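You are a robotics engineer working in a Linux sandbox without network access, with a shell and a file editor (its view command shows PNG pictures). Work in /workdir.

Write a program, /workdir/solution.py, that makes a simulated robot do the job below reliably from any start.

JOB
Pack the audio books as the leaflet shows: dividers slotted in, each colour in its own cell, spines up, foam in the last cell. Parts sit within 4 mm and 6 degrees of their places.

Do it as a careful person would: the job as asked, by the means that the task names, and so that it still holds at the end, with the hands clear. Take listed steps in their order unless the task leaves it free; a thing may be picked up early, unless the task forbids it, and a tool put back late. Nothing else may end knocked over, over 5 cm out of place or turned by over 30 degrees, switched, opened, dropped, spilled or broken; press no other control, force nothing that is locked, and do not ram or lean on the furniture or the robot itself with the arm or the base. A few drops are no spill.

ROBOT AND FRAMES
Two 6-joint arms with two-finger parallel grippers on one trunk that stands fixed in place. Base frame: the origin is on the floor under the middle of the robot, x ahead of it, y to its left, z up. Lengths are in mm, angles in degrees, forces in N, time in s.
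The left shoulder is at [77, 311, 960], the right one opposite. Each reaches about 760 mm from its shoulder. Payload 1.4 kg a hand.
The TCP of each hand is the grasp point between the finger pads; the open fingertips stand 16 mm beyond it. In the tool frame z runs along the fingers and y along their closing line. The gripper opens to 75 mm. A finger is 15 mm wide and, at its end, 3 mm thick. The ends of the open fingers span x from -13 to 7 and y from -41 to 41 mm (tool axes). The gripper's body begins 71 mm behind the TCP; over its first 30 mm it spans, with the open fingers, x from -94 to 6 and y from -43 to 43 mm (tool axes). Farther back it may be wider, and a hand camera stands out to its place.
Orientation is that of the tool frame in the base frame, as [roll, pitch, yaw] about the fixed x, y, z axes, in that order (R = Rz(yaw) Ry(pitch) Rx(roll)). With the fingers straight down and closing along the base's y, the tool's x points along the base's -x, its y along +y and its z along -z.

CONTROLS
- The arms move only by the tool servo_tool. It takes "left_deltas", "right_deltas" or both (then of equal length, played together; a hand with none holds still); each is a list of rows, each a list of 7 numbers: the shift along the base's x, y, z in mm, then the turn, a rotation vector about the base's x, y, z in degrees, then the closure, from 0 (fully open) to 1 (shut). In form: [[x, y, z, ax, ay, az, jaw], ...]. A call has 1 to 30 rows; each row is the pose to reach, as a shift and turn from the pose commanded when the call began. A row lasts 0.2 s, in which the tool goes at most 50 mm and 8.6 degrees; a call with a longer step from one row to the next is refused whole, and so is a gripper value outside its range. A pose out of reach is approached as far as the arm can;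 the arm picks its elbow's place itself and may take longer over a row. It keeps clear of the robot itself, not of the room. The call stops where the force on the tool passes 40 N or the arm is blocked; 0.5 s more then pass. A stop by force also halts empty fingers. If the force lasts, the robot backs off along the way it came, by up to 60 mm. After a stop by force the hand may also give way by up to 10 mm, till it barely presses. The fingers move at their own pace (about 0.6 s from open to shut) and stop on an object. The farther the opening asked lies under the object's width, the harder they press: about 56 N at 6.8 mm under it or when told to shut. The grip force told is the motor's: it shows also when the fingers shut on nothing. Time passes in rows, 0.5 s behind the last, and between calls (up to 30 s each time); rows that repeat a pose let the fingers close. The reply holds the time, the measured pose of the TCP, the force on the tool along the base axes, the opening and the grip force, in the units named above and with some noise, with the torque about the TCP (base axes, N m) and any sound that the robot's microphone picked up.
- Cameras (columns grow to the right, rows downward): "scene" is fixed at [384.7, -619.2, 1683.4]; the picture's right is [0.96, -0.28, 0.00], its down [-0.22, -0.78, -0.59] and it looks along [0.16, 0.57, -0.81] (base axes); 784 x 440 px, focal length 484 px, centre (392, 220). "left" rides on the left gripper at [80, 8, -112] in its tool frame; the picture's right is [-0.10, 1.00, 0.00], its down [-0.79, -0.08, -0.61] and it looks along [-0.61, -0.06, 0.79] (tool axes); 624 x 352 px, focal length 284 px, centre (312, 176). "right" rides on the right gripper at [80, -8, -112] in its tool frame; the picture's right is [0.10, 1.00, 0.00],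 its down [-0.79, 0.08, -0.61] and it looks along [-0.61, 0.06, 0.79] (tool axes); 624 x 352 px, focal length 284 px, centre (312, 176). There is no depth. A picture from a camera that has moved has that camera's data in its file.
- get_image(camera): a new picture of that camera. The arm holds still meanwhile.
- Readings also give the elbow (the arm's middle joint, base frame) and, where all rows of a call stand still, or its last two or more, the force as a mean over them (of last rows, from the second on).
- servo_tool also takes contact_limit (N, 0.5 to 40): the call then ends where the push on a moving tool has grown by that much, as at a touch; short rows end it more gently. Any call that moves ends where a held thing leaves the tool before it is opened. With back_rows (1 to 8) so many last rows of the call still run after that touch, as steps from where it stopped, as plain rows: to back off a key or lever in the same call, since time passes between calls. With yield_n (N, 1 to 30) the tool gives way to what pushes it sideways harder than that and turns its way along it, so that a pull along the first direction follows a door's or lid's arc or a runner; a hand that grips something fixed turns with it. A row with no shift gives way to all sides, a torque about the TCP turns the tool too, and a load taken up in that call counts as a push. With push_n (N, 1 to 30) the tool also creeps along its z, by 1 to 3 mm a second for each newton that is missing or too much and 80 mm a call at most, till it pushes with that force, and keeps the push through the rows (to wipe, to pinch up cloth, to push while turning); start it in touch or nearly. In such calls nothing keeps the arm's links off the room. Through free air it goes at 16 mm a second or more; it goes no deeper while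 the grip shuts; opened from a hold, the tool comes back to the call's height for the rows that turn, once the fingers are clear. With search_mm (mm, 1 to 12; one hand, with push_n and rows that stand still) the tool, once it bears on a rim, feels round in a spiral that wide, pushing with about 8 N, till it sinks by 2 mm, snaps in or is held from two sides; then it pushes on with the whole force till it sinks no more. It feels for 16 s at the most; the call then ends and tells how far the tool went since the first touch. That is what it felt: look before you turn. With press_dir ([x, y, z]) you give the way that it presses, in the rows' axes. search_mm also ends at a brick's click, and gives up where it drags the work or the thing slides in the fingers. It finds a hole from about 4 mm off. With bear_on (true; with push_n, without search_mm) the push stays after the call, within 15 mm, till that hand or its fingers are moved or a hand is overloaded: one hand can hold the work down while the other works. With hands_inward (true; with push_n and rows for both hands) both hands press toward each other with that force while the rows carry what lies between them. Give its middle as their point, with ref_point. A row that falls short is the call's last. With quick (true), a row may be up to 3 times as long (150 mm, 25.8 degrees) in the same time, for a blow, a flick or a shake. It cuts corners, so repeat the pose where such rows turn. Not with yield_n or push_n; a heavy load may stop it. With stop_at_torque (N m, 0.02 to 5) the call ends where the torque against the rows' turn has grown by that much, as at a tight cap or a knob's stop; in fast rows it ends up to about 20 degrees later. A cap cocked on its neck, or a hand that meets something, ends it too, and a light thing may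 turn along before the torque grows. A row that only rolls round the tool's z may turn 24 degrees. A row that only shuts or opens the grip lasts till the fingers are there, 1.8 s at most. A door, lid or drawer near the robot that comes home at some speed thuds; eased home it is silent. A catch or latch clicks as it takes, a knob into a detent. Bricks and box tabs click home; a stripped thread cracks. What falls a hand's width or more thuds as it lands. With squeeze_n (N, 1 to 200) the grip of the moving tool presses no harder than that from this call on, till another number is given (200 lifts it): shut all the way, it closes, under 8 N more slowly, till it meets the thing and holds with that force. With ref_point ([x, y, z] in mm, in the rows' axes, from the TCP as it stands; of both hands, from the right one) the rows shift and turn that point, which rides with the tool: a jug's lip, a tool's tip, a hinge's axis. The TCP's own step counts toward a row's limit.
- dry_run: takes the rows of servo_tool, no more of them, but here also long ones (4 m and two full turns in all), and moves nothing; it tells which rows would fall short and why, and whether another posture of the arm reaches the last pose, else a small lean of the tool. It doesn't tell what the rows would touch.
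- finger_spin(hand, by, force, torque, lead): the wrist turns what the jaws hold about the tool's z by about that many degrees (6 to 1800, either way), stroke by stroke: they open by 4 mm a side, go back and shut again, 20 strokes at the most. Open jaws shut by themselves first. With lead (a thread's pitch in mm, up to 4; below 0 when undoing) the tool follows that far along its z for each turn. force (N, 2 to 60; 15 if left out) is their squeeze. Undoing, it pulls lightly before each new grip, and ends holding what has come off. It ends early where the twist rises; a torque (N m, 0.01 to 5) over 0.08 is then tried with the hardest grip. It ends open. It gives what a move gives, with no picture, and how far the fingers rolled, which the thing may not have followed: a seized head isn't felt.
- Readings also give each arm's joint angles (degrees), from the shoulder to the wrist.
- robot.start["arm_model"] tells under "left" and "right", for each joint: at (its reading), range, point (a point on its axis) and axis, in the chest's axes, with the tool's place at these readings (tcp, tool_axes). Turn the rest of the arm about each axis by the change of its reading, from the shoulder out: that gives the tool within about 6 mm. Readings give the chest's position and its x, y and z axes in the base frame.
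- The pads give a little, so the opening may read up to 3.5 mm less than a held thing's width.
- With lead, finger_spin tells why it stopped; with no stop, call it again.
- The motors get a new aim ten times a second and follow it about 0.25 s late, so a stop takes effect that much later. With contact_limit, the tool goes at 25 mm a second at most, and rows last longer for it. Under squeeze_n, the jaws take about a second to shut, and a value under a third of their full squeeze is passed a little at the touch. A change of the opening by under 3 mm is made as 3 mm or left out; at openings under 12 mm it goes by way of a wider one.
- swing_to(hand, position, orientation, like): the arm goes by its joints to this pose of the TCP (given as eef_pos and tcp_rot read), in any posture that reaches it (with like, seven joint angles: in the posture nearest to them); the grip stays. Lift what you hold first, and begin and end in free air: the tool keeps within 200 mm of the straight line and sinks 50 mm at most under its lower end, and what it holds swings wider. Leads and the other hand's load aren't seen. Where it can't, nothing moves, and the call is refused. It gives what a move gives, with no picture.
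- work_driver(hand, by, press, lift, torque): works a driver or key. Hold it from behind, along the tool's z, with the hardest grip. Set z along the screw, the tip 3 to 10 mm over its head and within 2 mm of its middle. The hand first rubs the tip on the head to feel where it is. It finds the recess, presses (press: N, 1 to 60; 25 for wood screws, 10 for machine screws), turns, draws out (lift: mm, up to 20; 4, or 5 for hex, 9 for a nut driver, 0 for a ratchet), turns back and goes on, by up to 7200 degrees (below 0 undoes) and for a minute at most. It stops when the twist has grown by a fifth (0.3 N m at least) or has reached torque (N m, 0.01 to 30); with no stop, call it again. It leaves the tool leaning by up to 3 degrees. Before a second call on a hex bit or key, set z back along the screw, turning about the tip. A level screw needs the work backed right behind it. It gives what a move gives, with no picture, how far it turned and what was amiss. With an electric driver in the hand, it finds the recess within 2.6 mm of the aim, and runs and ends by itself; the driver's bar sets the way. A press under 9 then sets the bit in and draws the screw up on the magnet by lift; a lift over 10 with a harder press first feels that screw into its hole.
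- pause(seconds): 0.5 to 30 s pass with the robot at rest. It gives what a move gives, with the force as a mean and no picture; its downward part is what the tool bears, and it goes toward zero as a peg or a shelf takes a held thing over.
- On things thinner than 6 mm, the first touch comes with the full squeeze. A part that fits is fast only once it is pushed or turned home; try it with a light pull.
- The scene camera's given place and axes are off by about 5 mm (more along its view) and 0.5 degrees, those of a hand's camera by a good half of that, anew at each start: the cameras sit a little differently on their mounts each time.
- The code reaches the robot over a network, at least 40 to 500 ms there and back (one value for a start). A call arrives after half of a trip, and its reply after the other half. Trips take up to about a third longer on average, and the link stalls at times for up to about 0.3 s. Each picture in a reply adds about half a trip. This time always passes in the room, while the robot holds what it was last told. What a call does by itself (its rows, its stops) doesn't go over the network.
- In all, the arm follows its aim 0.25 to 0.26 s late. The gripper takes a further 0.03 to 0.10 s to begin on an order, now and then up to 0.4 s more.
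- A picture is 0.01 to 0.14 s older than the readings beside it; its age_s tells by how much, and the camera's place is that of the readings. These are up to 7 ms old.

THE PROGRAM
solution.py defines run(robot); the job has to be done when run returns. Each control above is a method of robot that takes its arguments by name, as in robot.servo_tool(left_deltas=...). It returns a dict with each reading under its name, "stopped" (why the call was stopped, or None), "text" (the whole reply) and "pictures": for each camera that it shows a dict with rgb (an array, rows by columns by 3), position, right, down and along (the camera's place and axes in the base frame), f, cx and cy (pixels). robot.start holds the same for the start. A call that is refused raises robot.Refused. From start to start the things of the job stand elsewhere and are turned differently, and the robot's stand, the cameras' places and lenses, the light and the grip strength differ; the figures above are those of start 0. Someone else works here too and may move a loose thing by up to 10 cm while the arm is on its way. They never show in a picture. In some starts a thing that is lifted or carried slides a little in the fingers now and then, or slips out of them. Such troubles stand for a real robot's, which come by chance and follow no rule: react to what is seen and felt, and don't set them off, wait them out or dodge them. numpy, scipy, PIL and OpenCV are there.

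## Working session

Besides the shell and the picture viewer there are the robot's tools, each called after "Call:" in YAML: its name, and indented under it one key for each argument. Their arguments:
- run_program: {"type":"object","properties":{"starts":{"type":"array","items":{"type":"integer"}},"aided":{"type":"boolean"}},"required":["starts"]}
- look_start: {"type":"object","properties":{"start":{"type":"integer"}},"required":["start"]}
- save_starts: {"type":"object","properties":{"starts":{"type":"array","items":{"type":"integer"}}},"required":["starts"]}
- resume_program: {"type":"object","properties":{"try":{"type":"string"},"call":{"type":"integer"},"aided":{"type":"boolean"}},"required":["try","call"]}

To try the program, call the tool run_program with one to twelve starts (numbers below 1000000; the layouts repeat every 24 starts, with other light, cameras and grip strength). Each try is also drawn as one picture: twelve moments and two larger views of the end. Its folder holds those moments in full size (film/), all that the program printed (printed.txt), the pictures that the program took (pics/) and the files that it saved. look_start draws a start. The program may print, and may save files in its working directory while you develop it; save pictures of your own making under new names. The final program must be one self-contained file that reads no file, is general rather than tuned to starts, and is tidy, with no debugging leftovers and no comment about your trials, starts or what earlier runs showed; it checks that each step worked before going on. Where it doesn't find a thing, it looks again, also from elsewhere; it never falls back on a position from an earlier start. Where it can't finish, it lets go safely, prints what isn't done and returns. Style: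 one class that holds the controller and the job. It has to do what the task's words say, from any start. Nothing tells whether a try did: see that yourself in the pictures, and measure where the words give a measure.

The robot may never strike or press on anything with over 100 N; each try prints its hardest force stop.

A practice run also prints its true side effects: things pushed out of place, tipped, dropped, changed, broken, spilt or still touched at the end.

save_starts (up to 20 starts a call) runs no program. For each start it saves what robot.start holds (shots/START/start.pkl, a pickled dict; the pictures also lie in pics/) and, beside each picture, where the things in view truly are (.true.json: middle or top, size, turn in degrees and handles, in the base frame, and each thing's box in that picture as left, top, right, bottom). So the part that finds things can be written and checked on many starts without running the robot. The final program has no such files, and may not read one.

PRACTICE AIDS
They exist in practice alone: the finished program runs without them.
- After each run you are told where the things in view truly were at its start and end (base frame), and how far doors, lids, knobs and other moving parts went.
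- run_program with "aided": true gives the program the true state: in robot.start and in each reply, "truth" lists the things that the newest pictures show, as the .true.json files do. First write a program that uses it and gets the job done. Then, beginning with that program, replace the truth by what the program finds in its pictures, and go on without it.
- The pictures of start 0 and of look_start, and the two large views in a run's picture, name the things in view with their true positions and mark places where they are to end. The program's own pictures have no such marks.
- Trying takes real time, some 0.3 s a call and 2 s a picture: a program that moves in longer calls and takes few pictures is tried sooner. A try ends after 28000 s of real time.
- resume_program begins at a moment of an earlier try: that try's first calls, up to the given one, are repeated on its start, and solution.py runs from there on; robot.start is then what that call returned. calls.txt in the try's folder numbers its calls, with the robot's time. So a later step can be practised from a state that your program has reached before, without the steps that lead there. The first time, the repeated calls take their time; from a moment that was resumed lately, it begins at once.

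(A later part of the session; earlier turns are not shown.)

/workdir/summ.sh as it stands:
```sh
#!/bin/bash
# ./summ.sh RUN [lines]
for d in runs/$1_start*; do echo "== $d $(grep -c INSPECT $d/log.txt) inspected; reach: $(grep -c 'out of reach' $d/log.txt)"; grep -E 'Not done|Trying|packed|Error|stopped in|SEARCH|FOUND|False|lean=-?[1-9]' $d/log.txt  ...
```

```bash
cd /workdir; cat src/e_box.py src/f_take.py src/g_put.py src/h_job.py src/z_dev.py
```

```text
    # ------------------------------------------------------------ bringing the box within reach

    def work_place(self):
        """Between the racks, as near the robot and its middle as the room there allows."""
        left, right = (self.ground(rack) for rack in self.racks)
        spare = RACK_HALF[1] + BOX_HALF[1] + 18
        return np.array([max((left[0] + right[0]) / 2 - 45, 410), np.clip(0, right[1] + spare, left[1] - spare), 0])

    def box_route(self, goal):
        """Poses that take the box to the goal, clear of other things and no farther out than it stands."""
        start, count = self.ground(self.box), 4000
        shares = np.sort(self.random.uniform(size=(count, 2, 1)), axis=1)
        detours = self.random.normal(size=(count, 2, 3)) * (35, 30, 15) * np.linspace(0, 1.3, count)[:, None, None]
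        nodes = [np.tile(start, (count, 1)), *(start + shares * (goal - start) + detours).swapaxes(0, 1),
                 np.tile(goal, (count, 1))]
        ways = np.concatenate([np.linspace(a, b, 8, axis=1) for a, b in zip(nodes, nodes[1:])], axis=1)
        gaps = np.min([clearance(ways, BOX_HALF, self.ground(thing), footprint(thing.shape))
                       for thing in self.standing() if thing.parent is None and thing is not self.box], axis=0)
        turn = np.radians(ways[..., 2])
        extent = np.abs(np.cos(turn)) * BOX_HALF[0] + np.abs(np.sin(turn)) * BOX_HALF[1]
        far, near = ways[..., 0] + extent, ways[..., 0] - extent
        beyond = np.maximum(far - np.maximum(far[:, :1], far[:, -1:] + 40),
                            np.minimum(near[:, :1], near[:, -1:]) - near)
        lengths = np.linalg.norm(np.diff(ways, axis=1) * (1, 1, 2), axis=2)
        tolls = 1 + np.maximum(30 - gaps, 0) ** 2 / 50 + np.maximum(beyond, 0) ** 2 / 10
        best = np.sum(tolls[:, 1:] * lengths, axis=1).argmin()
        run = np.r_[0, np.cumsum(lengths[best])]
        marks = np.linspace(0, run[-1], int(run[-1] / 35) + 2)
        route = np.transpose([np.interp(marks, run, column) for column in ways[best].T])
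        return [pose((x, y, TABLE), (0, 0, yaw)) for x, y, yaw in route]

    def wall_grip(self, poses):
        """The hand and its grip on a wall with which the box gets farthest along these poses."""
        middle = np.array(BOX_HALF) - (WALL + LINER) / 2
        spots = [(x, side * middle[1], 0) for x in (-75, -25, 25, 75) for side in (-1, 1)]
        spots += [(side * middle[0], y, 90) for y in (-58, -20, 20, 58) for side in (-1, 1)]
        options = []
        for arm, (x, y, way), back in itertools.product(self.arms, spots, (0, 180)):
            for tilt in (10, 20, 30, 38, 45):
                grip = hand_pose((x, y, RIM - 24 + finger_drop(tilt)), way + back, tilt)
                if self.load(arm) or not self.reaches(arm, moved(poses[0] @ grip, (0, 0, 55))):
                    continue
                steps = len(list(itertools.takewhile(
                    lambda place: self.reaches(arm, moved(place @ grip, (0, 0, 25))), poses)))
                options.append((steps - tilt / 60 - np.hypot(x, y) / 100, steps, arm, grip))
        for _, steps, arm, grip in sorted(options, key=lambda option: -option[0])[:40]:
            hands = [place @ grip for place in poses[:steps]]
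            if (steps > 1 and min(self.room_for(hand, 44, self.box) for hand in hands[::2] + hands[-1:]) > 5
                    and self.can_run(arm, [moved(hands[0], (0, 0, 55)), *hands, moved(hands[-1], (0, 0, 55))])):
                return arm, grip, steps
        raise Trouble("no wall of the box can be gripped")

    def bring_box(self):
        """Slides the box to the work place, with as many grips as that takes."""
        goal = self.work_place()
        for _ in range(6):
            if self.box.lost:
                self.find_box_again()
            if abs(self.ground(self.box)[2]) > 90 and self.label_side is None:
                self.reframe(self.box, pose(turn=(0, 0, 180)))
            near_enough = (9, 9, 3) if len(self.family(self.box)) == 1 else (25, 30, 10)
            if np.all(np.abs(self.ground(self.box) - goal) < near_enough):
                return
            poses = self.box_route(goal)
            arm, grip, steps = self.wall_grip(poses)
            self.park(self.other(arm))
            self.slide_box(arm, grip, poses[:steps])
        raise Trouble("the box can't be brought within reach")

    def slide_box(self, arm, grip, poses):
        self.travel(arm, moved(poses[0] @ grip, (0, 0, 55)), 44)
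        self.check_box(self.snap(arm.camera))
        self.settle(arm, moved(self.frame(self.box) @ grip, (0, 0, 38)))
        left = self.creep(arm, self.frame(self.box) @ grip, (6, 6, 4), tries=3)
        if left[2] > 12 or not abs(self.close(arm) - WALL - LINER) < 4:
            self.lose(self.box)
            raise Trouble("the fingers missed the box's wall")
        self.attach(self.box, arm)
        grip, middle = inverse(self.box.place), self.box.place[:3, 3]
        for place in poses[1:]:
            self.creep(arm, place @ grip, 4, middle, tries=5 if place is poses[-1] else 1, pace=10)
        x, y, yaw = self.ground(self.box)
        self.reset(self.box, None, pose((x, y, TABLE), (0, 0, yaw)), STANDING * 7)
        self.shift(arm, offset(arm.command, arm.reading)[:3] * (0.6, 0.6, 0), pace=40)
        self.set_jaws(arm, 44)
        self.shift(arm, (0, 0, 60), pace=15)
        self.check_box(self.look_from(arm, hand_pose((x - 90, y + arm.side * 40, TABLE + 215), -arm.side * 10, 12)))

    def read_label(self):
        """Notes on which end of the box its grey label is: -1 for the one that faces the robot."""
        self.bring_box()
        arm = self.arms[0]
        self.stand_by(self.other(arm))
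        x, y, yaw = self.ground(self.box)
        view = self.look_from(arm, hand_pose((x - 120, y + 20, TABLE + 170), yaw, 8))
        self.check_box(view)
        warmth = []
        for ys in (np.linspace(-35, 35, 15), np.r_[-80:-58:3, 58:80:3]):
            points = [(-BOX_HALF[0], y, z) for y in ys for z in range(26, 40, 3)]
            pixels = project(view, apply(self.relative(self.box, arm.camera), points))
            warmth.append(np.median(look_up(hue(view.rgb).sum(2)[None], pixels)))
        self.label_side = -1 if warmth[0] < warmth[1] - 0.2 else 1

    # ------------------------------------------------------------ taking parts

    def close(self, arm, squeeze=200):
        """Shuts the fingers and returns the width of what is between them."""
        self.set_jaws(arm, 0, squeeze_n=squeeze)
        arm.held = arm.width
        return arm.width

    def packing_slack(self, arm, part, grip):
        """The arm's slack on the way into the part's place with this grip."""
        high = SIZES[part.kind][2] + 45
        places = self.entry(part, arm, high), self.entry(part, arm, RIM - FLOOR, level=True), self.goal(part, arm)
        return min(self.slack(arm, self.frame(self.box) @ place @ grip) for place in places)

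    def choose_grip(self, part):
        """The plainest grip on the part where it is. One that also serves for packing it is preferred."""
        place, options, best = self.frame(part), [], None
        for arm, (along, tilt) in itertools.product(self.arms, SPOTS[part.kind]):
            slack = self.packing_slack(arm, part, face_grip(part.kind, along, tilt)[0])
            for turn, lean in itertools.product((0, 180), (0, -12, 12, -22, 22, -30, 30, -38, 38)):
                serves = slack > -2 and (part.kind != "foam" or abs(lean) < 20)
                cost = tilt + 2 * abs(lean) + (8 * max(7 - slack, 0) if serves else 150)
                options.append(Record(arm=arm, along=along, tilt=tilt, lean=lean, serves=serves, cost=cost,
                                      turn=pose(turn=(0, 0, turn))))
        for option in sorted(options, key=lambda option: option.cost):
            if best and option.cost >= best.cost:
                break
            option.grip, option.opening = face_grip(part.kind, option.along, option.tilt, option.lean)
            hand = place @ option.turn @ option.grip
            slack = self.slack(option.arm, hand) if hand[2, 2] < -0.4 else -1
            if slack > 0:
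                slack = min(slack, self.slack(option.arm, moved(hand, (0, 0, 90))) + 2)
            if slack > 0:
                room = self.room_for(hand, option.opening, part)
                option.cost += 8 * max(7 - slack, 0) + 10 * max(2.5 - room, 0)
                if room > 0 and (not best or option.cost < best.cost):
                    best = option
        return best

    def take(self, part):
        """Picks a part up. It is held fit for packing, or else it is set down within easier reach."""
        choice = self.choose_grip(part)
        if choice is None:
            self.lose(part)
            raise Trouble(f"the {part.name} can't be gripped where it is")
        arm = choice.arm
        part.home = part.parent, self.relative(part, part.parent)
        self.reframe(part, choice.turn)
        self.stand_by(self.other(arm))
        self.come_over(arm, part, choice.grip, choice.opening)
        self.grip_faces(arm, part, choice)
        self.rise(arm)
        if not choice.serves:
            self.set_down(part)

    def come_over(self, arm, part, grip, opening):
        """Measures a part from close by and lowers the open fingers around it."""
        self.travel(arm, moved(self.frame(part) @ grip, (0, 0, 55)), opening)
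        in_rack = part.parent in self.racks
        self.loosen(part, (0.5, 0.3, 0.1, 0.3, 0.1, 0.2) if in_rack else (3, 3, 0.3, 0.5, 0.3, 2))
        self.measure(self.snap(arm.camera), self.family(part.parent) if in_rack else self.standing())
        if part.match < 0.3:
            self.lose(part)
            raise Trouble(f"the {part.name} isn't where it was")
        hand = self.frame(part) @ grip
        self.settle(arm, moved(hand, (0, 0, BITE + 10)), 2.0)
        if self.creep(arm, hand, (3, 3, 2), tries=3)[2] > 8:
            self.lose(part)
            raise Trouble(f"the fingers don't get down to the {part.name}")

    def grip_faces(self, arm, part, choice):
        thickness = SIZES[part.kind][1]
        if not 0.3 * thickness < self.close(arm, 12 if part.kind == "foam" else 200) < thickness + 3:
            self.lose(part)
            raise Trouble(f"the fingers missed the {part.name}")
        self.attach(part, arm)
        hand = inverse(part.place)
        tilt = np.degrees(np.arctan2(hand[0, 2], np.hypot(hand[1, 2], hand[2, 2])))
        spread = np.array([0.7, 0.25, 0.7, 0.3, 0.5, 0.2]) + abs(choice.lean) / 38 * np.array([3, 0.5, 6, 3, 3, 1])
        self.reset(part, arm, inverse(hand_pose(hand[:3, 3] * (1, 0, 1), 0, tilt)), spread, axes=[1, 3, 5])

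    def set_down(self, part):
        """Stands the part in a hand on the bare table beside the box or behind it."""
        arm, grip = part.parent, self.relative(part.parent, part)
        if part.kind in DIVIDERS:
            return
        x, y, _ = self.ground(self.box)
        spots = np.array([(x + ahead, y + aside, 0) for ahead in range(-60, 230, 10) for aside in range(-170, 171, 10)])
        left, right = (self.ground(rack)[1] for rack in self.racks)
        gaps = np.min([clearance(spots, footprint(part.shape), self.ground(thing), footprint(thing.shape))
                       for thing in self.standing() if thing.parent is None], axis=0)
        costs = np.linalg.norm(spots[:, :2] - arm.pivots[0, :2], axis=1) - 6 * np.minimum(gaps, 32)
        free = (gaps > 20) & (right + RACK_HALF[1] < spots[:, 1]) & (spots[:, 1] < left - RACK_HALF[1])
        places = (pose((*spot[:2], TABLE)) for spot in spots[free][np.argsort(costs[free])])
        place = next((place for place in places if self.reaches(arm, moved(place @ grip, (0, 0, 40)))), None)
        if place is None:
            raise Trouble(f"there is no room to set the {part.name} down")
        self.travel(arm, moved(place @ grip, (0, 0, CRUISE - TABLE)))
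        self.watch(part)
        grip, bottom = self.relative(arm, part), self.relative(part, arm)[:3, 3]
        self.settle(arm, moved(place @ grip, (0, 0, 15)), 4)
        self.creep(arm, moved(place @ grip, (0, 0, -1)), (8, 8, 1.5), bottom, tries=2, pace=3)
        x, y, yaw = self.ground(part)
        self.reset(part, None, pose((x, y, TABLE), (0, 0, yaw)), STANDING * 4)
        self.set_jaws(arm, SIZES[part.kind][1] + 22)
        self.rise(arm)

    # ------------------------------------------------------------ putting parts in

    def goal(self, part, arm=None):
        """A part's place in the box. The comb's x axis points away from the hand that packs it."""
        turn = -90 * (arm or self.arms[0]).side if part.kind == "comb" else 0
        return pose((*part.spot, FLOOR), (0, 0, turn))

    def entry(self, part, arm, height, level=False):
        """A pose on the way in, with the near lower corner this high over the box's floor.

        The part comes slanting, so that this corner enters first. Then the corner is drawn
        against the near side and the part is levelled, which brings the far corner in.
        """
        half = SIZES[part.kind][0] / 2
        lift, inward, back = (17, 1.2, -1.5) if part.kind in DIVIDERS else (12, 4.5, -3.0)
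        corner = (back if level else inward) - half, -5 * part.side, height
        slant = 0 if level else np.degrees(lift / 2 / half)
        return self.goal(part, arm) @ pose(corner, (0, -slant, 0)) @ pose((half, 0, 0))

    def hand_for(self, part, place):
        """The hand's pose that brings the part it holds to this place in the box."""
        return self.frame(self.box) @ place @ self.relative(part.parent, part)

    def depths(self, part):
        """How far the near and the far end of a part's lower edge are below the box's rim."""
        half = SIZES[part.kind][0] / 2
        return RIM - apply(self.relative(part, self.box), [(-half, 0, 0), (half, 0, 0)])[:, 2]

    def watch(self, part, both=True, slide=2.0):
        """Measures the box and the part in the hand from the side, and with the hand's own camera."""
        arm = part.parent
        play, pivot = np.array([1, 0.02, 1, 0.03, 0.8, 0.03]), self.relative(arm, part)[:3, 3]
        self.loosen(part, slide * play, pivot)
        self.loosen(self.box, STANDING * 0.5)
        for camera in (self.other(arm).camera, arm.camera)[:1 + both]:
            view = self.snap(camera)
            self.check_box(view)
            if self.fit(view, [part]) < MATCH:
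                self.fit_loosely(view, [part], [(part, 6 * play, pivot)])

    def put_in(self, part):
        arm, divider = part.parent, part.kind in DIVIDERS
        rim, tall = RIM - FLOOR, SIZES["cassette"][2]
        beside = not divider and not part.side  # it has to pass the tops of cassettes

        def hand(height, level=False):
            return self.hand_for(part, self.entry(part, arm, height, level))

        def corner():
            return apply(self.relative(part, arm), (-SIZES[part.kind][0] / 2, 0, 0))

        self.stand_by(self.other(arm))
        over = 14 + (rim if divider else tall)
        self.travel(arm, hand(over + 10))
        self.settle(arm, hand(over))
        self.watch(part)
        self.settle(arm, hand((tall if beside else rim) + 3.5), 0.5 if divider else 1.0 if beside else 2.0, corner())
        self.shift(arm, (0, 0, self.depths(part)[0] - (7.5 if divider else 10)), pace=3 if divider else 4)
        if self.depths(part)[0] < 3:
            self.wiggle(arm, corner(), 5, 0, 2)
        self.watch(part, both=divider, slide=0.7)
        if self.depths(part)[0] < 2.5:
            raise Trouble(f"the {part.name} caught on the rim")
        for _ in range(3):
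            self.creep(arm, hand(rim - 9, level=True), tries=1, pace=2 if divider else 3)
            self.watch(part, both=False)
            if self.depths(part).min() > 3:
                break
            self.wiggle(arm, corner(), 1.5, 1.8, 1)
        else:
            raise Trouble(f"the far end of the {part.name} doesn't go in")
        if divider:
            self.slide_down(part, corner())
        else:
            self.lower(part, FLOOR + tall if beside else RIM)

    def slide_down(self, part, corner):
        """Pushes a divider down its grooves, and works it over the comb if it catches there."""
        arm = part.parent
        for _ in range(4):
            hand = self.hand_for(part, self.goal(part, arm) @ pose((0, 0, 1)))
            if self.creep(arm, hand, tries=1)[2] < 3:
                return
            self.wiggle(arm, corner, 4, 1, 0)
            if self.depths(part)[0] > RIM - FLOOR - 3:
                return

    def lower(self, part, level):
        """Lowers a part into its cell as far as the fingertips stay above this level."""
        arm = part.parent
        hand = self.hand_for(part, self.goal(part, arm))
        tips = apply(inverse(self.frame(self.box)) @ hand, hand_hulls(0)[0])[:, 2].min()
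        self.creep(arm, moved(hand, (0, 0, max(level + 3 - tips, 2))), (3, 0.8, 2) if part.side else (4, 4, 2),
                   self.relative(part, arm)[:3, 3])

    def let_go(self, part):
        arm = part.parent
        self.reset(part, self.box, self.goal(part, arm), np.zeros(6))
        self.set_jaws(arm, SIZES[part.kind][1] + 13)
        self.shift(arm, (0, 0, 60), pace=12)
        self.inspect(part, arm)

    def inspect(self, part, arm):
        """Measures how a part sits in the box, from above and from the side."""
        self.reset(part, self.box, self.goal(part, arm), (1.0, 1.0, 4, 1.5, 2, 0.4))
        self.loosen(self.box, STANDING * 0.5)
        matches = []
        for camera in (self.other(arm).camera, arm.camera):
            self.check_box(self.snap(camera))
            matches.append(part.match)
        part.match = np.fmax(*matches)

    def sits(self, part):
        """Whether a part is in its place, whichever of its ends points where."""
        if part.lost or part.parent in self.arms:
            return False
        place = inverse(self.goal(part)) @ self.relative(part, self.box)
        middle = np.array([0, 0, SIZES[part.kind][2] / 2])
        aligned = np.abs(np.diag(place)[:3]).min() > np.cos(np.radians(5))
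        return aligned and place[2, 2] > 0 and np.all(np.abs(apply(place, middle) - middle) < (3.5, 2.5, 3.5))

    def press(self, part, arm):
        """Pushes on the top of a part with the shut fingers."""
        for along, tilt in SPOTS[part.kind]:
            top = hand_pose((along / 2, 0, SIZES[part.kind][2] + finger_drop(tilt)), 0, tilt)
            hand = self.frame(self.box) @ self.goal(part, arm) @ top
            if self.reaches(arm, moved(hand, (0, 0, 45))):
                break
        self.travel(arm, moved(hand, (0, 0, 45)), 4)
        self.settle(arm, moved(hand, (0, 0, 28)), 2.0)
        self.creep(arm, moved(hand, (0, 0, -4)), tries=2, pace=3)
        self.shift(arm, (0, 0, 60), pace=12)
        self.inspect(part, arm)

    # ------------------------------------------------------------ the job

    def packing_order(self):
        """The parts in the leaflet's order, each with its spot in the box.

        The first cassette of a pair is set against one side of its cell to leave room for the second.
        """
        crosses = sorted((part for part in self.parts if part.kind == "cross"),
                         key=lambda part: -self.ground(part)[1])
        order = [part for part in self.parts if part.kind == "comb"] + crosses
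        for part, y in zip(order, (0, PITCH, 0, -PITCH)):
            part.spot = np.array([0, y])
        way = -self.label_side
        for row, x in ((BACK_ROW, 58), (FRONT_ROW, -58)):
            for colour, y in zip(row, PITCH * np.array([1.5, 0.5, -0.5, -1.5])):
                pair = [part for part in self.parts if part.colour == colour]
                for part, aside in zip(pair, (-10, 8.5) if len(pair) == 2 else (0,)):
                    part.spot, part.side = way * np.array([x, y + aside]), -way * (aside < 0)
                order += pair
        return order

    def pack(self, part):
        """Takes a part from wherever it is to its place, and checks that it sits there."""
        if self.box.lost:
            self.bring_box()
        if part.lost:
            self.search(part)
        if self.sits(part):
            self.attach(part, self.box)
            return
        for _ in range(2):
            if part.parent not in self.arms:
                self.take(part)
        if part.parent not in self.arms:
            raise Trouble(f"no grip on the {part.name} serves for packing it")
        arm = part.parent
        self.put_in(part)
        self.let_go(part)
        if part.match > 0.3 and not self.sits(part):
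            self.press(part, arm)
        if not (part.match > 0.3 and self.sits(part)):
            self.lose(part)
            raise Trouble(f"the {part.name} doesn't sit in its place")

    def run(self):
        try:
            self.survey()
            self.persist(self.read_label, tries=6)
            for part in self.packing_order():
                self.persist(self.pack, part, tries=10)
            print("The box is packed.")
        except Trouble as trouble:
            print("Not done:", trouble)
        for arm in self.arms:
            self.park(arm)


def run(robot):
    Packer(robot).run()


# ---- dev hooks
import pickle,sys,types,time,os,traceback,gzip
np.set_printoptions(precision=1,suppress=True,linewidth=200)
_m=types.ModuleType('packer_rec');sys.modules['packer_rec']=_m;_m.Record=Record;Record.__module__='packer_rec'
_n=[0,0,0];_snap=Packer.snap;_fit=Packer.fit;_refine=Packer.refine;_last=[]
def _snap2(self,camera):
    v=_snap(self,camera);_n[0]+=1;v.id=_n[0];return v
def _refine2(self,*a):
    r=_refine(self,*a);_last.append(r);return r
def _save(view):
    if not hasattr(view,'saved'):
        view.saved=1;cv2.imwrite(f'view{view.id:03d}.png',np.dstack([view.rgb[...,::-1].astype(np.uint8),255-view.hidden.astype(np.uint8)]))
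    return Record(**{k_:v for k_,v in view.__dict__.items() if k_ in('camera','focal','centre','id','eye')})
def _st(self): return {k_:v for k_,v in self.__dict__.items() if k_!='robot'}
def _fit2(self,view,things,*a,**k):
    _n[1]+=1
    with gzip.open(f'fit{_n[1]:03d}.pkl','wb',1) as f: pickle.dump((_st(self),_save(view),things,a,k),f)
    _last.clear();m=_fit(self,view,things,*a,**k);r=max(_last,key=lambda r:r.score) if _last else None
    print(f'      fit {_n[1]} view {view.id} {view.camera.name} {things[0].kind}x{len(things)} m={m:.2f}',f'z={np.linalg.norm(r.guess):.1f}' if hasattr(r,'guess') else '')
    return m
Packer.snap=_snap2;Packer.fit=_fit2;Packer.refine=_refine2
def _after(name,text):
    old=getattr(Packer,name)
    def new(self,*a,**k):
        r=old(self,*a,**k);t=text(self,r,*a,**k)
        if t: print(t)
        return r
    setattr(Packer,name,new)
def _held(s,arm):
    p=s.load(arm)
    if p is None or p is s.box: return ''
    h=SIZES[p.kind][0]/2;return ' '.join(map(str,apply(s.relative(p,s.box),[(-h,0,0),(h,0,0)])))
_after('watch',lambda s,r,p,**k:f'   seen {_held(s,p.parent)} in hand {twist(s.relative(p.parent,p))} #{s.robot.n}')
for _w in('settle','wiggle','creep','shift'): _after(_w,lambda s,r,arm,*a,_w=_w,**k:_held(s,arm) and f'   {_w} {_held(s,arm)}')
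_after('inspect',lambda s,r,p,arm:f'INSPECT {p.name} m={p.match:.2f} {twist(inverse(s.goal(p,arm))@s.relative(p,s.box))} {s.sits(p)} #{s.robot.n}')
_after('choose_grip',lambda s,r,p:f'GRIP {p.name} '+(f'{r.arm.name} along={r.along} tilt={r.tilt} lean={r.lean} serves={r.serves} cost={r.cost:.0f} #{s.robot.n}' if r else 'none'))
_after('close',lambda s,r,arm,*a:f'   closed {r}')
_after('come_over',lambda s,r,arm,p,g,o:f'   over m={p.match:.2f} {twist(inverse(g)@s.relative(arm,p))}')
_after('wall_grip',lambda s,r,poses:f'WALL {r[0].name} {twist(r[1])} {r[2]}/{len(poses)} from {s.ground(s.box)} #{s.robot.n}')
_after('read_label',lambda s,r:f'LABEL {s.label_side} box {s.ground(s.box)} #{s.robot.n}')
_after('survey',lambda s,r:f'SURVEY box {s.ground(s.box)} foam {s.ground(s.foam)} {s.foam.match:.2f} '+' '.join(p.colour[:3] for p in s.parts))
_after('best_place',lambda s,r,v,t,*a,**k:f'   place {t.kind} {r[0][:2,3]} {heading(r[0]):.0f} {r[1]:.2f}')
def _dump(s,r,part,centre):
    _n[2]+=1
    with gzip.open(f'search{_n[2]:02d}.pkl','wb',1) as f: pickle.dump((_st(s),[_save(v) for v in r],part,centre,s.robot.truth),f)
    return f'SEARCH {_n[2]} {part.name} {centre}'
_after('search_views',_dump)
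class _Tap:
    def __init__(s,r): s.r=r;s.start=r.start;s.Refused=r.Refused;s.n=0;s.truth=None
    def __getattr__(s,name):
        def call(**k):
            rep=getattr(s.r,name)(**k);s.n+=1;s.truth=rep.get('truth',s.truth)
            if name=='servo_tool':
                odd=[l for l in rep['text'].split('\n') if not l.startswith(('clock','left_','right_','chest','stops so far')) and 'allow a turn' not in l]
                if odd or rep['stopped']: print('   !! call',s.n,rep['clock'],' | '.join(odd)[:170],[rep[a+'_eef_pos'] for a in('left','right') if a+'_deltas' in k])
            return rep
        return call
def _main(P): P.run()
#EXTRA
def run(robot):
    with open('log.txt','w',buffering=1) as f:
        old=sys.stdout;sys.stdout=f
        try: _main(Packer(_Tap(robot)))
        except Exception: traceback.print_exc(file=f)
        finally: sys.stdout=old
```

Call:
run_program:
  starts: [49,55,58,68]

```text
start 49: the program ran to its end; ended at 303 s after 178 calls; force stops 0; side effects: none; picture: runs/010_start49/film.png
truly, at the start (base frame, mm): cassette box middle [697.0, -3.0, 768.0], turned 92.0 degrees; comb divider middle [495.0, 392.0, 770.0], turned 0.0 degrees; cross divider middle [495.0, 432.0, 770.0], turned 0.0 degrees; cross divider middle [495.0, -332.0, 770.0], turned 0.0 degrees; cross divider middle [495.0, -372.0, 770.0], turned 0.0 degrees; boxed cassette middle [429.0, -205.0, 781.0], turned -90.0 degrees; boxed cassette middle [561.0, 345.0, 781.0], turned -90.0 degrees; boxed cassette middle [561.0, -285.0, 781.0], turned -90.0 degrees; boxed cassette middle [561.0, 305.0, 781.0], turned -90.0 degrees; boxed cassette middle [429.0, -245.0, 781.0], turned -90.0 degrees; boxed cassette middle [429.0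, 345.0, 781.0], turned -90.0 degrees; boxed cassette middle [429.0, -285.0, 781.0], turned -90.0 degrees; boxed cassette middle [561.0, 265.0, 781.0], turned -90.0 degrees; boxed cassette middle [429.0, 305.0, 781.0], turned -90.0 degrees; boxed cassette middle [561.0, -205.0, 781.0], turned -90.0 degrees; boxed cassette middle [429.0, -165.0, 781.0], turned -90.0 degrees
truly, at the end (base frame, mm): cassette box middle [458.0, 13.0, 768.0], turned 89.0 degrees; comb divider middle [457.0, 13.0, 773.0], turned -91.0 degrees; cross divider middle [459.0, 55.0, 773.0], turned -1.0 degrees; cross divider middle [459.0, 13.0, 773.0], turned -1.0 degrees; cross divider middle [458.0, -28.0, 773.0], turned -1.0 degrees; boxed cassette middle [429.0, -205.0, 781.0], turned -90.0 degrees; boxed cassette middle [561.0, 345.0, 781.0], turned -90.0 degrees; boxed cassette middle [561.0, -285.0, 781.0], turned -90.0 degrees; boxed cassette middle [561.0, 305.0, 781.0], turned -90.0 degrees; boxed cassette middle [429.0, -245.0, 781.0], turned -90.0 degrees; boxed cassette middle [429.0, 345.0, 781.0], turned -90.0 degrees; boxed cassette middle [429.0, -285.0, 781.0], turned -90.0 degrees; boxed cassette middle [561.0, 265.0, 781.0], turned -90.0 degrees; boxed cassette middle [429.0, 305.0, 781.0], turned -90.0 degrees; boxed cassette middle [561.0, -205.0, 781.0], turned -90.0 degrees; boxed cassette middle [429.0, -165.0, 781.0], turned -90.0 degrees

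start 55: the program ran to its end; ended at 1309 s after 717 calls; force stops 0; side effects: tapes purple0 is still touched; picture: runs/010_start55/film.png
truly, at the start (base frame, mm): cassette box middle [646.0, 91.0, 768.0], turned -89.0 degrees; comb divider middle [495.0, 442.0, 770.0], turned 0.0 degrees; cross divider middle [495.0, 482.0, 770.0], turned 0.0 degrees; cross divider middle [495.0, -282.0, 770.0], turned 0.0 degrees; cross divider middle [495.0, -322.0, 770.0], turned 0.0 degrees; boxed cassette middle [429.0, -155.0, 781.0], turned -90.0 degrees; boxed cassette middle [561.0, 395.0, 781.0], turned -90.0 degrees; boxed cassette middle [561.0, -235.0, 781.0], turned -90.0 degrees; boxed cassette middle [561.0, 355.0, 781.0], turned -90.0 degrees; boxed cassette middle [429.0, -195.0, 781.0], turned -90.0 degrees; boxed cassette middle [429.0, 395.0, 781.0], turned -90.0 degrees; boxed cassette middle [429.0, -235.0, 781.0], turned -90.0 degrees; boxed cassette middle [561.0, 315.0, 781.0], turned -90.0 degrees; boxed cassette middle [429.0, 355.0, 781.0], turned -90.0 degrees; boxed cassette middle [561.0, -155.0, 781.0], turned -90.0 degrees; boxed cassette middle [429.0, -115.0, 781.0], turned -90.0 degrees
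truly, at the end (base frame, mm): cassette box middle [465.0, -116.0, 768.0], turned -76.0 degrees; comb divider middle [465.0, -117.0, 773.0], turned -76.0 degrees; cross divider middle [466.0, -116.0, 773.0], turned 14.0 degrees; cross divider middle [475.0, -155.0, 773.0], turned 14.0 degrees; boxed cassette middle [503.0, -35.0, 784.0], turned -77.0 degrees; boxed cassette middle [508.0, -51.0, 784.0], turned -77.0 degrees; boxed cassette middle [515.0, -72.0, 784.0], turned -76.0 degrees; boxed cassette middle [519.0, -88.0, 784.0], turned -76.0 degrees; boxed cassette middle [524.0, -114.0, 784.0], turned -76.0 degrees; boxed cassette middle [527.0, -131.0, 784.0], turned -76.0 degrees; boxed cassette middle [532.0, -152.0, 784.0], turned -76.0 degrees; boxed cassette middle [538.0, -169.0, 784.0], turned -76.0 degrees; boxed cassette middle [395.0, -79.0, 784.0], turned -76.0 degrees; boxed cassette middle [393.0, -62.0, 784.0], turned -76.0 degrees; boxed cassette middle [404.0, -116.0, 784.0], turned -76.0 degrees; boxed cassette middle [399.0, -100.0, 806.0], turned -76.0 degrees

start 58: the program ran to its end; ended at 1130 s after 591 calls; force stops 0; side effects: none; picture: runs/010_start58/film.png
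truly, at the start (base frame, mm): cassette box middle [636.0, 51.0, 768.0], turned -91.0 degrees; comb divider middle [495.0, 442.0, 770.0], turned 0.0 degrees; cross divider middle [495.0, 482.0, 770.0], turned 0.0 degrees; cross divider middle [495.0, -282.0, 770.0], turned 0.0 degrees; cross divider middle [495.0, -322.0, 770.0], turned 0.0 degrees; boxed cassette middle [429.0, -155.0, 781.0], turned -90.0 degrees; boxed cassette middle [561.0, 395.0, 781.0], turned -90.0 degrees; boxed cassette middle [561.0, -235.0, 781.0], turned -90.0 degrees; boxed cassette middle [561.0, 355.0, 781.0], turned -90.0 degrees; boxed cassette middle [429.0, -195.0, 781.0], turned -90.0 degrees; boxed cassette middle [429.0, 395.0, 781.0], turned -90.0 degrees; boxed cassette middle [429.0, -235.0, 781.0], turned -90.0 degrees; boxed cassette middle [561.0, 315.0, 781.0], turned -90.0 degrees; boxed cassette middle [429.0, 355.0, 781.0], turned -90.0 degrees; boxed cassette middle [561.0, -155.0, 781.0], turned -90.0 degrees; boxed cassette middle [429.0, -115.0, 781.0], turned -90.0 degrees
truly, at the end (base frame, mm): cassette box middle [449.0, 22.0, 768.0], turned -90.0 degrees; comb divider middle [449.0, 22.0, 773.0], turned -90.0 degrees; cross divider middle [450.0, 62.0, 773.0], turned 0.0 degrees; cross divider middle [450.0, 22.0, 773.0], turned 0.0 degrees; cross divider middle [449.0, -20.0, 773.0], turned 0.0 degrees; boxed cassette middle [508.0, 92.0, 784.0], turned -90.0 degrees; boxed cassette middle [506.0, 72.0, 784.0], turned -90.0 degrees; boxed cassette middle [508.0, 49.0, 784.0], turned -90.0 degrees; boxed cassette middle [508.0, 32.0, 784.0], turned -90.0 degrees; boxed cassette middle [506.0, 9.0, 784.0], turned -90.0 degrees; boxed cassette middle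 [506.0, -10.0, 784.0], turned -90.0 degrees; boxed cassette middle [508.0, -31.0, 784.0], turned -90.0 degrees; boxed cassette middle [509.0, -49.0, 784.0], turned -90.0 degrees; boxed cassette middle [390.0, 73.0, 784.0], turned -90.0 degrees; boxed cassette middle [391.0, 92.0, 784.0], turned -90.0 degrees; boxed cassette middle [391.0, 32.0, 784.0], turned -90.0 degrees

start 68: the program ran to its end; ended at 1172 s after 696 calls; force stops 0; side effects: none; picture: runs/010_start68/film.png
truly, at the start (base frame, mm): cassette box middle [611.0, 52.0, 768.0], turned -90.0 degrees; comb divider middle [495.0, 442.0, 770.0], turned 0.0 degrees; cross divider middle [495.0, 482.0, 770.0], turned 0.0 degrees; cross divider middle [495.0, -282.0, 770.0], turned 0.0 degrees; cross divider middle [495.0, -322.0, 770.0], turned 0.0 degrees; boxed cassette middle [429.0, -155.0, 781.0], turned -90.0 degrees; boxed cassette middle [561.0, 395.0, 781.0], turned -90.0 degrees; boxed cassette middle [561.0, -235.0, 781.0], turned -90.0 degrees; boxed cassette middle [561.0, 355.0, 781.0], turned -90.0 degrees; boxed cassette middle [429.0, -195.0, 781.0], turned -90.0 degrees; boxed cassette middle [429.0, 395.0, 781.0], turned -90.0 degrees; boxed cassette middle [429.0, -235.0, 781.0], turned -90.0 degrees; boxed cassette middle [561.0, 315.0, 781.0], turned -90.0 degrees; boxed cassette middle [429.0, 355.0, 781.0], turned -90.0 degrees; boxed cassette middle [561.0, -155.0, 781.0], turned -90.0 degrees; boxed cassette middle [429.0, -115.0, 781.0], turned -90.0 degrees
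truly, at the end (base frame, mm): cassette box middle [458.0, 20.0, 768.0], turned -89.0 degrees; comb divider middle [459.0, 19.0, 773.0], turned -89.0 degrees; cross divider middle [460.0, -22.0, 773.0], turned 1.0 degrees; boxed cassette middle [516.0, 91.0, 784.0], turned -89.0 degrees; boxed cassette middle [517.0, 72.0, 784.0], turned -89.0 degrees; boxed cassette middle [517.0, 49.0, 784.0], turned -89.0 degrees; boxed cassette middle [518.0, 31.0, 784.0], turned -89.0 degrees; boxed cassette middle [516.0, 9.0, 784.0], turned -89.0 degrees; boxed cassette middle [518.0, -11.0, 784.0], turned -89.0 degrees; boxed cassette middle [519.0, -32.0, 784.0], turned -89.0 degrees; boxed cassette middle [518.0, -50.0, 784.0], turned -89.0 degrees; boxed cassette middle [399.0, 70.0, 784.0], turned -89.0 degrees; boxed cassette middle [400.0, 89.0, 784.0], turned -89.0 degrees; boxed cassette middle [400.0, 29.0, 784.0], turned -89.0 degrees; boxed cassette middle [400.0, 46.0, 784.0], turned -89.0 degrees; boxed cassette middle [401.0, -13.0, 784.0], turned -89.0 degrees
```

```bash
cd /workdir; ./summ.sh 010 14; tail -25 runs/010_start49/log.txt | cut -c1-200
```

```text
== runs/010_start49 6 inspected; reach: 0
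INSPECT cross divider m=0.64 [-0.7  0.4  3.7  0.6 -0.2  0.3] False #122
INSPECT cross divider m=0.67 [-0.5  1.   4.   0.4 -0.3  0. ] False #160
INSPECT cross divider m=0.68 [-0.6  0.8  3.9  0.5 -0.3  0.2] False #171
Trying again: the cross divider doesn't sit in its place
SEARCH 1 cross divider [459.6 -42.6 753. ]
    raise KeyError("search")
KeyError: 'search'
== runs/010_start55 17 inspected; reach: 25
INSPECT cross divider m=0.63 [-0.7 -0.4  2.6 -5.1  0.1  0. ] False #153
Trying again: the far end of the blue cassette doesn't go in
Trying again: the blue cassette caught on the rim
Trying again: the far end of the blue cassette doesn't go in
Trying again: the green cassette caught on the rim
   !! call 591 1066.8 stopped in row 5 (left hand): the held thing left the tool;  [[424.2, 272.6, 859.1]]
Trying again: the purple cassette slipped out of the fingers
SEARCH 1 purple cassette [413.8 263.7 789.4]
   !! call 617 1118.6 stopped in row 7 (left hand): the arm was blocked;  [[386.9, 9.7, 882.5]]
Trying again: the left hand ran into something
Trying again: the box isn't where it was
Trying again: no wall of the box can be gripped
Trying again: the purple cassette caught on the rim
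Trying again: the box isn't where it was
== runs/010_start58 19 inspected; reach: 3
   !! call 498 954.7 stopped in row 7 (left hand): the held thing left the tool;  [[424.6, 275.1, 881.7]]
Trying again: the purple cassette slipped out of the fingers
SEARCH 1 purple cassette [417.5 278.6 812.7]
GRIP foam left along=0 tilt=5 lean=38 serves=False cost=232 #548
The box is packed.
== runs/010_start68 20 inspected; reach: 6
Trying again: the cross divider caught on the rim
Trying again: the cross divider caught on the rim
Trying again: the yellow cassette caught on the rim
Trying again: the yellow cassette caught on the rim
Trying again: the far end of the green cassette doesn't go in
Trying again: the far end of the green cassette doesn't go in
INSPECT green cassette m=0.94 [ 0.6 -1.  -3.7  2.2 -0.2 -0.1] False #528
GRIP foam left along=0 tilt=5 lean=30 serves=False cost=215 #643
Trying again: the box isn't where it was
The box is packed.
INSPECT cross divider m=0.68 [-0.6  0.8  3.9  0.5 -0.3  0.2] False #171
Trying again: the cross divider doesn't sit in its place
      fit 101 view 49 right rackx21 m=0.43 z=5.0
      fit 102 view 50 right rackx21 m=0.45 z=3.4
      fit 103 view 51 right rackx21 m=0.44 z=3.7
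SEARCH 1 cross divider [459.6 -42.6 753. ]
      fit 104 view 51 right crossx1 m=nan 
Traceback (most recent call last):
  File "solution.py", line 1609, in run
    try: _main(Packer(_Tap(robot)))
         ~~~~~^^^^^^^^^^^^^^^^^^^^^
  File "solution.py", line 1604, in _main
    def _main(P): P.run()
                  ~~~~~^^
  File "solution.py", line 1535, in run
    self.persist(self.pack, part, tries=10)
    ~~~~~~~~~~~~^^^^^^^^^^^^^^^^^^^^^^^^^^^
  File "solution.py", line 1136, in persist
    return step(*arguments)
  File "solution.py", line 1512, in pack
    self.search(part)
    ~~~~~~~~~~~^^^^^^
  File "solution.py", line 958, in search
    raise KeyError("search")
KeyError: 'search'
```

```bash
cd /workdir; cat rep.py; sed -n '/LABEL/,$p' runs/010_start49/log.txt | cut -c1-170 | awk 'NR>=50 && NR<=125'
```

```text
from offl import *
import types,gzip,os
g={};exec(compile(open('packer.py').read(),'packer','exec'),g);globals().update(g)
m=types.ModuleType('packer_rec');sys.modules['packer_rec']=m;m.Record=Record
def state(run,n):
    d=run if os.path.isdir(str(run)) else sorted(glob.glob(f'runs/*_start{run}'))[-1]
    st,v,things,a,k=pickle.load(gzip.open(f'{d}/fit{n:03d}.pkl'));P=Packer.__new__(Packer);P.__dict__.update(st)
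    im=cv2.imread(f'{d}/view{v.id:03d}.png',-1);v.rgb=im[...,2::-1].astype(np.float32);v.hidden=im[...,3]<255;prepared(v)
    return P,v,things,a,k
def mont(ims,cols=2,w=780,out='v/m.png'):
    ims=[cv2.resize(i,(w,int(w*0.563)),interpolation=cv2.INTER_AREA) for i in ims]
    while len(ims)%cols: ims.append(ims[0]*0)
    cv2.imwrite(out,np.vstack([np.hstack(ims[i:i+cols]) for i in range(0,len(ims),cols)]))
if __name__=='__main__':
    ims=[]
    for n in sys.argv[2:]:
        P,v,things,a,k=state(sys.argv[1],int(n));print(n,round(P.fit(v,things,0.0),2));ims.append(draw(g,P,v,things))
    mont(ims,min(2,len(ims)))
   seen [-118.1   42.    43.8] [116.9  42.7  48.2] in hand [-65.9  -1.2  51.2  -0.2 172.9   1.5] #85
   creep [-117.9   42.7   13.4] [117.1  43.2  13.4]
   wiggle [-117.6   42.2    9.9] [117.4  42.3   9.1]
      fit 69 view 27 right boxx3 m=0.60 z=3.6
      fit 70 view 28 left boxx3 m=0.53 z=4.6
INSPECT cross divider m=0.75 [ 1.1 -1.9  2.9 -3.4  0.2  0.2] True #91
GRIP cross divider right along=-68 tilt=8 lean=0 serves=True cost=8 #91
      fit 71 view 29 right rackx10 m=0.52 z=3.8
   over m=0.56 [-0.3  0.1 -0.2 -0.2  0.  -0.2]
   closed 1.9
   shift [ -83.7 -345.9   92.6] [ 151.1 -343.4   85.4]
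   settle [-119.1    2.2   71.2] [115.4   1.2  87.1]
      fit 72 view 30 left boxx3 m=0.53 z=3.1
      fit 73 view 30 left crossx1 m=0.52 z=1.9
      fit 74 view 31 right boxx3 m=0.51 z=4.1
      fit 75 view 31 right crossx1 m=0.54 z=2.8
   seen [-121.5    3.7   70.8] [112.8   3.6  88.2] in hand [-67.6  -0.2  49.4   0.  172.5   0.1] #103
   settle [-114.2    0.5   62.7] [120.2   1.2  79.8]
   shift [-113.8    1.    53.3] [120.4   1.6  71.8]
      fit 76 view 32 left boxx3 m=0.56 z=1.2
      fit 77 view 32 left crossx1 m=0.50 z=0.9
      fit 78 view 33 right boxx3 m=0.51 z=2.7
      fit 79 view 33 right crossx1 m=0.55 z=0.6
   seen [-114.     0.5   53.5] [120.3   1.6  72.2] in hand [-67.5  -0.1  48.9   0.  172.6  -0.1] #114
   creep [-118.2   -0.2   45.8] [116.8  -0.9  48.4]
      fit 80 view 34 left boxx3 m=0.55 z=1.1
      fit 81 view 34 left crossx1 m=0.63 z=1.2
   seen [-118.4    0.1   46.7] [116.6  -0.5  48.1] in hand [-67.6  -0.   48.1   0.1 172.3  -0.3] #116
   creep [-117.1    1.    13.7] [117.9   0.6  12.6]
   wiggle [-117.     0.2   11.1] [118.    0.3   9.9]
      fit 82 view 35 left boxx4 m=0.59 z=3.9
      fit 83 view 36 right boxx4 m=0.48 z=3.1
INSPECT cross divider m=0.64 [-0.7  0.4  3.7  0.6 -0.2  0.3] False #122
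      fit 84 view 37 left boxx4 m=0.60 z=2.8
      fit 85 view 38 right boxx4 m=0.48 z=3.1
INSPECT cross divider m=0.64 [-0.5 -0.   2.9  2.  -0.2  0.2] True #129
GRIP cross divider right along=-68 tilt=8 lean=0 serves=True cost=8 #129
      fit 86 view 39 right rackx9 m=0.45 z=3.0
   over m=0.55 [ 0.7  0.2  0.2 -0.1  0.  -0. ]
   closed 1.9
   shift [ -86.6 -385.4   94.9] [ 148.2 -381.7   87. ]
   settle [-119.1  -38.1   72.7] [115.3 -38.7  88.3]
      fit 87 view 40 left boxx4 m=0.59 z=2.2
      fit 88 view 40 left crossx1 m=0.68 z=1.3
      fit 89 view 41 right boxx4 m=0.47 z=3.6
      fit 90 view 41 right crossx1 m=0.50 z=0.7
   seen [-118.3  -38.1   73.3] [115.9 -38.   93.4] in hand [-68.1   0.1  48.2  -0.  172.9  -0.3] #140
   settle [-115.7  -40.6   61.6] [118.7 -40.2  78.9]
   shift [-114.8  -40.4   50. ] [119.5 -40.3  68.3]
      fit 91 view 42 left boxx4 m=0.58 z=1.2
      fit 92 view 42 left crossx1 m=0.62 z=1.1
      fit 93 view 43 right boxx4 m=0.47 z=2.8
      fit 94 view 43 right crossx1 m=0.50 z=1.2
   seen [-115.5  -40.2   50.6] [118.9 -39.7  67.2] in hand [-68.1   0.1  48.5  -0.1 172.6  -0.5] #151
   creep [-118.9  -41.9   44.6] [116.1 -42.   46.7]
      fit 95 view 44 left boxx4 m=0.60 z=1.1
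      fit 96 view 44 left crossx1 m=0.56 z=0.6
   seen [-119.   -41.9   44.2] [116.  -41.9  46.7] in hand [-67.8   0.2  48.9  -0.1 172.7  -0.6] #153
   creep [-117.7  -40.5   13.8] [117.3 -40.4  13. ]
   wiggle [-117.7  -41.1   12.7] [117.3 -41.   11.5]
   creep [-117.7  -40.7   11.8] [117.3 -40.5  11. ]
      fit 97 view 45 left boxx5 m=0.59 z=2.1
      fit 98 view 46 right boxx5 m=0.43 z=2.8
INSPECT cross divider m=0.67 [-0.5  1.   4.   0.4 -0.3  0. ] False #160
      fit 99 view 47 left boxx5 m=0.59 z=1.9
      fit 100 view 48 right boxx5 m=0.43 z=3.2
INSPECT cross divider m=0.68 [-0.6  0.8  3.9  0.5 -0.3  0.2] False #171
Trying again: the cross divider doesn't sit in its place
      fit 101 view 49 right rackx21 m=0.43 z=5.0
      fit 102 view 50 right rackx21 m=0.45 z=3.4
      fit 103 view 51 right rackx21 m=0.44 z=3.7
SEARCH 1 cross divider [459.6 -42.6 753. ]
      fit 104 view 51 right crossx1 m=nan 
Traceback (most recent call last):
  File "solution.py", line 1609, in run
    try: _main(Packer(_Tap(robot)))
```

```bash
cd /workdir; export OMP_NUM_THREADS=1 OPENBLAS_NUM_THREADS=1; cat offl.py; python3 rep.py 49 99 100; grep INSPECT runs/010_start5[58]/log.txt runs/010_start68/log.txt | cut -d: -f2 | cut -c9-100
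```

```text
import sys,pickle,cv2,numpy as np,glob,time
np.set_printoptions(precision=2,suppress=True,linewidth=200)
def load(parts):
    g={};exec(compile(''.join(open(p).read() for p in parts),'packer','exec'),g);return g
class Fake:
    def __init__(s,d): s.start=d['start'];s.d=d
    def get_image(s,camera): return s.next
def feed(P,i):
    c,r,rr=P.robot.d['log'][i]
    r=dict(r,pictures={k:dict(v,rgb=cv2.imdecode(v['rgb'],1)) for k,v in r['pictures'].items()});P.robot.next=r
    for a in P.arms: P.take_reading(a,rr)
    return P.snap({'scene':P.scene,'left':P.arms[0].camera,'right':P.arms[1].camera}[c])
def draw(g,P,view,things=None,sc=2):
    im=cv2.resize(view.rgb.astype(np.uint8)[...,::-1],None,fx=sc,fy=sc,interpolation=cv2.INTER_CUBIC)
    cs,_=cv2.findContours(cv2.resize(view.hidden.astype(np.uint8),None,fx=sc,fy=sc),cv2.RETR_LIST,cv2.CHAIN_APPROX_SIMPLE);cv2.drawContours(im,cs,-1,(255,255,0),1)
    things=things or P.things;e=P.visible_edges(view,things,P.mean)
    if len(e.point):
        px,n,_,_=P.edge_geometry(view,things,e,P.mean);gap,cl=g['nearest_edges'](view.features,px,n,1.2);ok=cl*np.exp(-.5*(gap/.6)**2)>.4
        for p,o in zip(px,ok): cv2.circle(im,tuple(((p+0.5)*sc*4-2).round().astype(int)),3,(0,255,0) if o else(255,0,255),-1,cv2.LINE_AA,2)
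    return im
99 0.59
100 0.43
comb divider m=0.62 [ 1.2  1.2 -0.   1.6 -0.5 -0.2] True #97
cross divider m=0.74 [ 1.5 -2.4  1.1 -2.9  0.1 -0.1] True #123
cross divider m=0.63 [-0.7 -0.4  2.6 -5.1  0.1  0. ] False #153
cross divider m=0.71 [-0.3 -0.3  2.6 -1.2 -0.7 -0.1] True #160
cross divider m=0.69 [-0.4 -0.8  2.3 -1.  -0.2 -0.2] True #189
red cassette m=0.78 [-0.2 -1.4  0.3  0.9 -0.6  0. ] True #216
red cassette m=0.84 [-0.2 -0.3 -1.1  0.3  0.1 -0.1] True #241
yellow cassette m=0.76 [ 0.2 -0.7  1.2  1.9 -0.4  0.1] True #271
yellow cassette m=0.82 [-1.1  0.5  0.4 -0.1 -0.4  0.5] True #295
blue cassette m=0.79 [-1.  -0.1  1.   0.5 -0.4  0.1] True #322
blue cassette m=0.62 [ 0.1  1.1  0.  -1.6  1.1  0.8] True #405
white cassette m=0.85 [-0.   0.2  0.4 -0.8 -0.6 -0.2] True #436
white cassette m=0.82 [-1.6  0.   0.5  0.3 -0.3  0. ] True #467
green cassette m=0.81 [ 1.4 -0.2 -1.1  0.1 -0.7 -0. ] True #491
green cassette m=0.89 [-0.6  0.1 -1.2  1.4  0.2  0.1] True #531
orange cassette m=0.86 [ 0.4 -1.2 -0.1  0.4 -0.7  0.2] True #553
orange cassette m=0.53 [ 0.5 -0.5 -2.9 -0.5 -1.2  0.6] True #584
comb divider m=0.94 [-0.7  1.   0.1 -0.   0.7 -0.2] True #71
cross divider m=0.76 [-0.7 -1.8  2.5 -2.6  0.   0.1] True #94
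cross divider m=0.71 [ 1.9  0.1  2.3  0.7 -0.   0.1] True #124
cross divider m=0.72 [-1.9  0.3  2.3  0.8  0.3  0. ] True #153
red cassette m=0.84 [-1.   0.2  0.4  0.7 -0.7 -0.4] True #178
red cassette m=0.86 [-1.4 -0.4 -1.1 -0.1  0.5  0.3] True #215
yellow cassette m=0.86 [ 0.9  0.6  0.8  1.7 -0.1 -0.2] True #245
yellow cassette m=0.71 [ 0.9 -0.6 -2.3 -0.4  0.2  0.3] True #274
blue cassette m=0.72 [-0.6  0.5 -0.9  0.5  0.2 -0.1] True #300
blue cassette m=0.67 [-1.3 -0.6  2.6  1.2 -0.  -0.1] True #327
white cassette m=0.72 [ 1.8  1.  -0.1 -1.2 -0.   0.1] True #358
white cassette m=0.94 [ 0.6  0.9  0.4 -0.2  0.6 -0.2] True #385
green cassette m=0.80 [ 0.1  0.1  0.8  0.1 -0.3 -0.3] True #408
green cassette m=0.96 [ 0.7  0.6  0.1 -0.3 -0.5  0.2] True #433
orange cassette m=0.90 [-0.  -0.5  0.7 -0.8 -0.1  0. ] True #460
orange cassette m=0.93 [ 0.4  0.6 -0.2  0.7 -0.7  0.4] True #488
purple cassette m=0.91 [-0.8  0.   1.3  1.4  0.3  0.1] True #527
purple cassette m=0.98 [-0.3 -0.1  0.7 -0.2 -0.2 -0.3] True #548
foam m=0.87 [ 0.4  0.7 -0.6  1.1  0.1  0.1] True #589
comb divider m=0.78 [-0.6  0.5  0.3  1.9  0.4 -0.1] True #66
cross divider m=0.80 [ 1.6 -2.   2.2 -4.2  0.  -0.1] True #96
cross divider m=0.62 [-1.2 -0.1  1.3  1.9  0.3 -0.3] True #150
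cross divider m=0.67 [-0.1  1.   3.1 -0.3  0.2 -0. ] True #183
red cassette m=0.85 [ 0.5  0.8  1.   1.4 -0.6 -0.2] True #217
red cassette m=0.89 [-0.5 -0.1 -0.2 -0.8  0.2  0.2] True #247
yellow cassette m=0.82 [ 0.5  0.4  1.5  2.3 -0.6 -0.2] True #277
yellow cassette m=0.86 [ 0.5 -0.3 -0.5  1.3 -0.2 -0.1] True #328
blue cassette m=0.78 [-0.9  0.6  1.1  1.5  0.3  0.3] True #351
blue cassette m=0.83 [-0.2 -0.5 -1.1 -0.6 -0.4 -0.1] True #377
white cassette m=0.86 [-1.   0.8  0.7 -0.  -0.1  0.1] True #406
white cassette m=0.90 [ 0.3  0.8  0.2  0.4 -0.6  0.1] True #435
green cassette m=0.75 [-0.   0.9  0.4 -0.6  0.9  0.1] True #497
green cassette m=0.94 [ 0.6 -1.  -3.7  2.2 -0.2 -0.1] False #528
green cassette m=0.95 [ 1.3  0.1 -1.7  1.  -0.4 -0. ] True #535
orange cassette m=0.93 [ 0.3 -0.5 -0.1  0.4 -0.1 -0.3] True #559
orange cassette m=0.81 [ 0.3 -0.8 -2.  -1.4  0.3  0.3] True #594
purple cassette m=0.84 [-0.1  0.8  0.1  0.7 -0.4 -0.1] True #616
purple cassette m=0.92 [-0.1 -0.8  0.6 -0.3 -0.1 -0.3] True #643
foam m=0.49 [-0.4  0.4  2.5  0.2 -0.8  0.1] True #694
```

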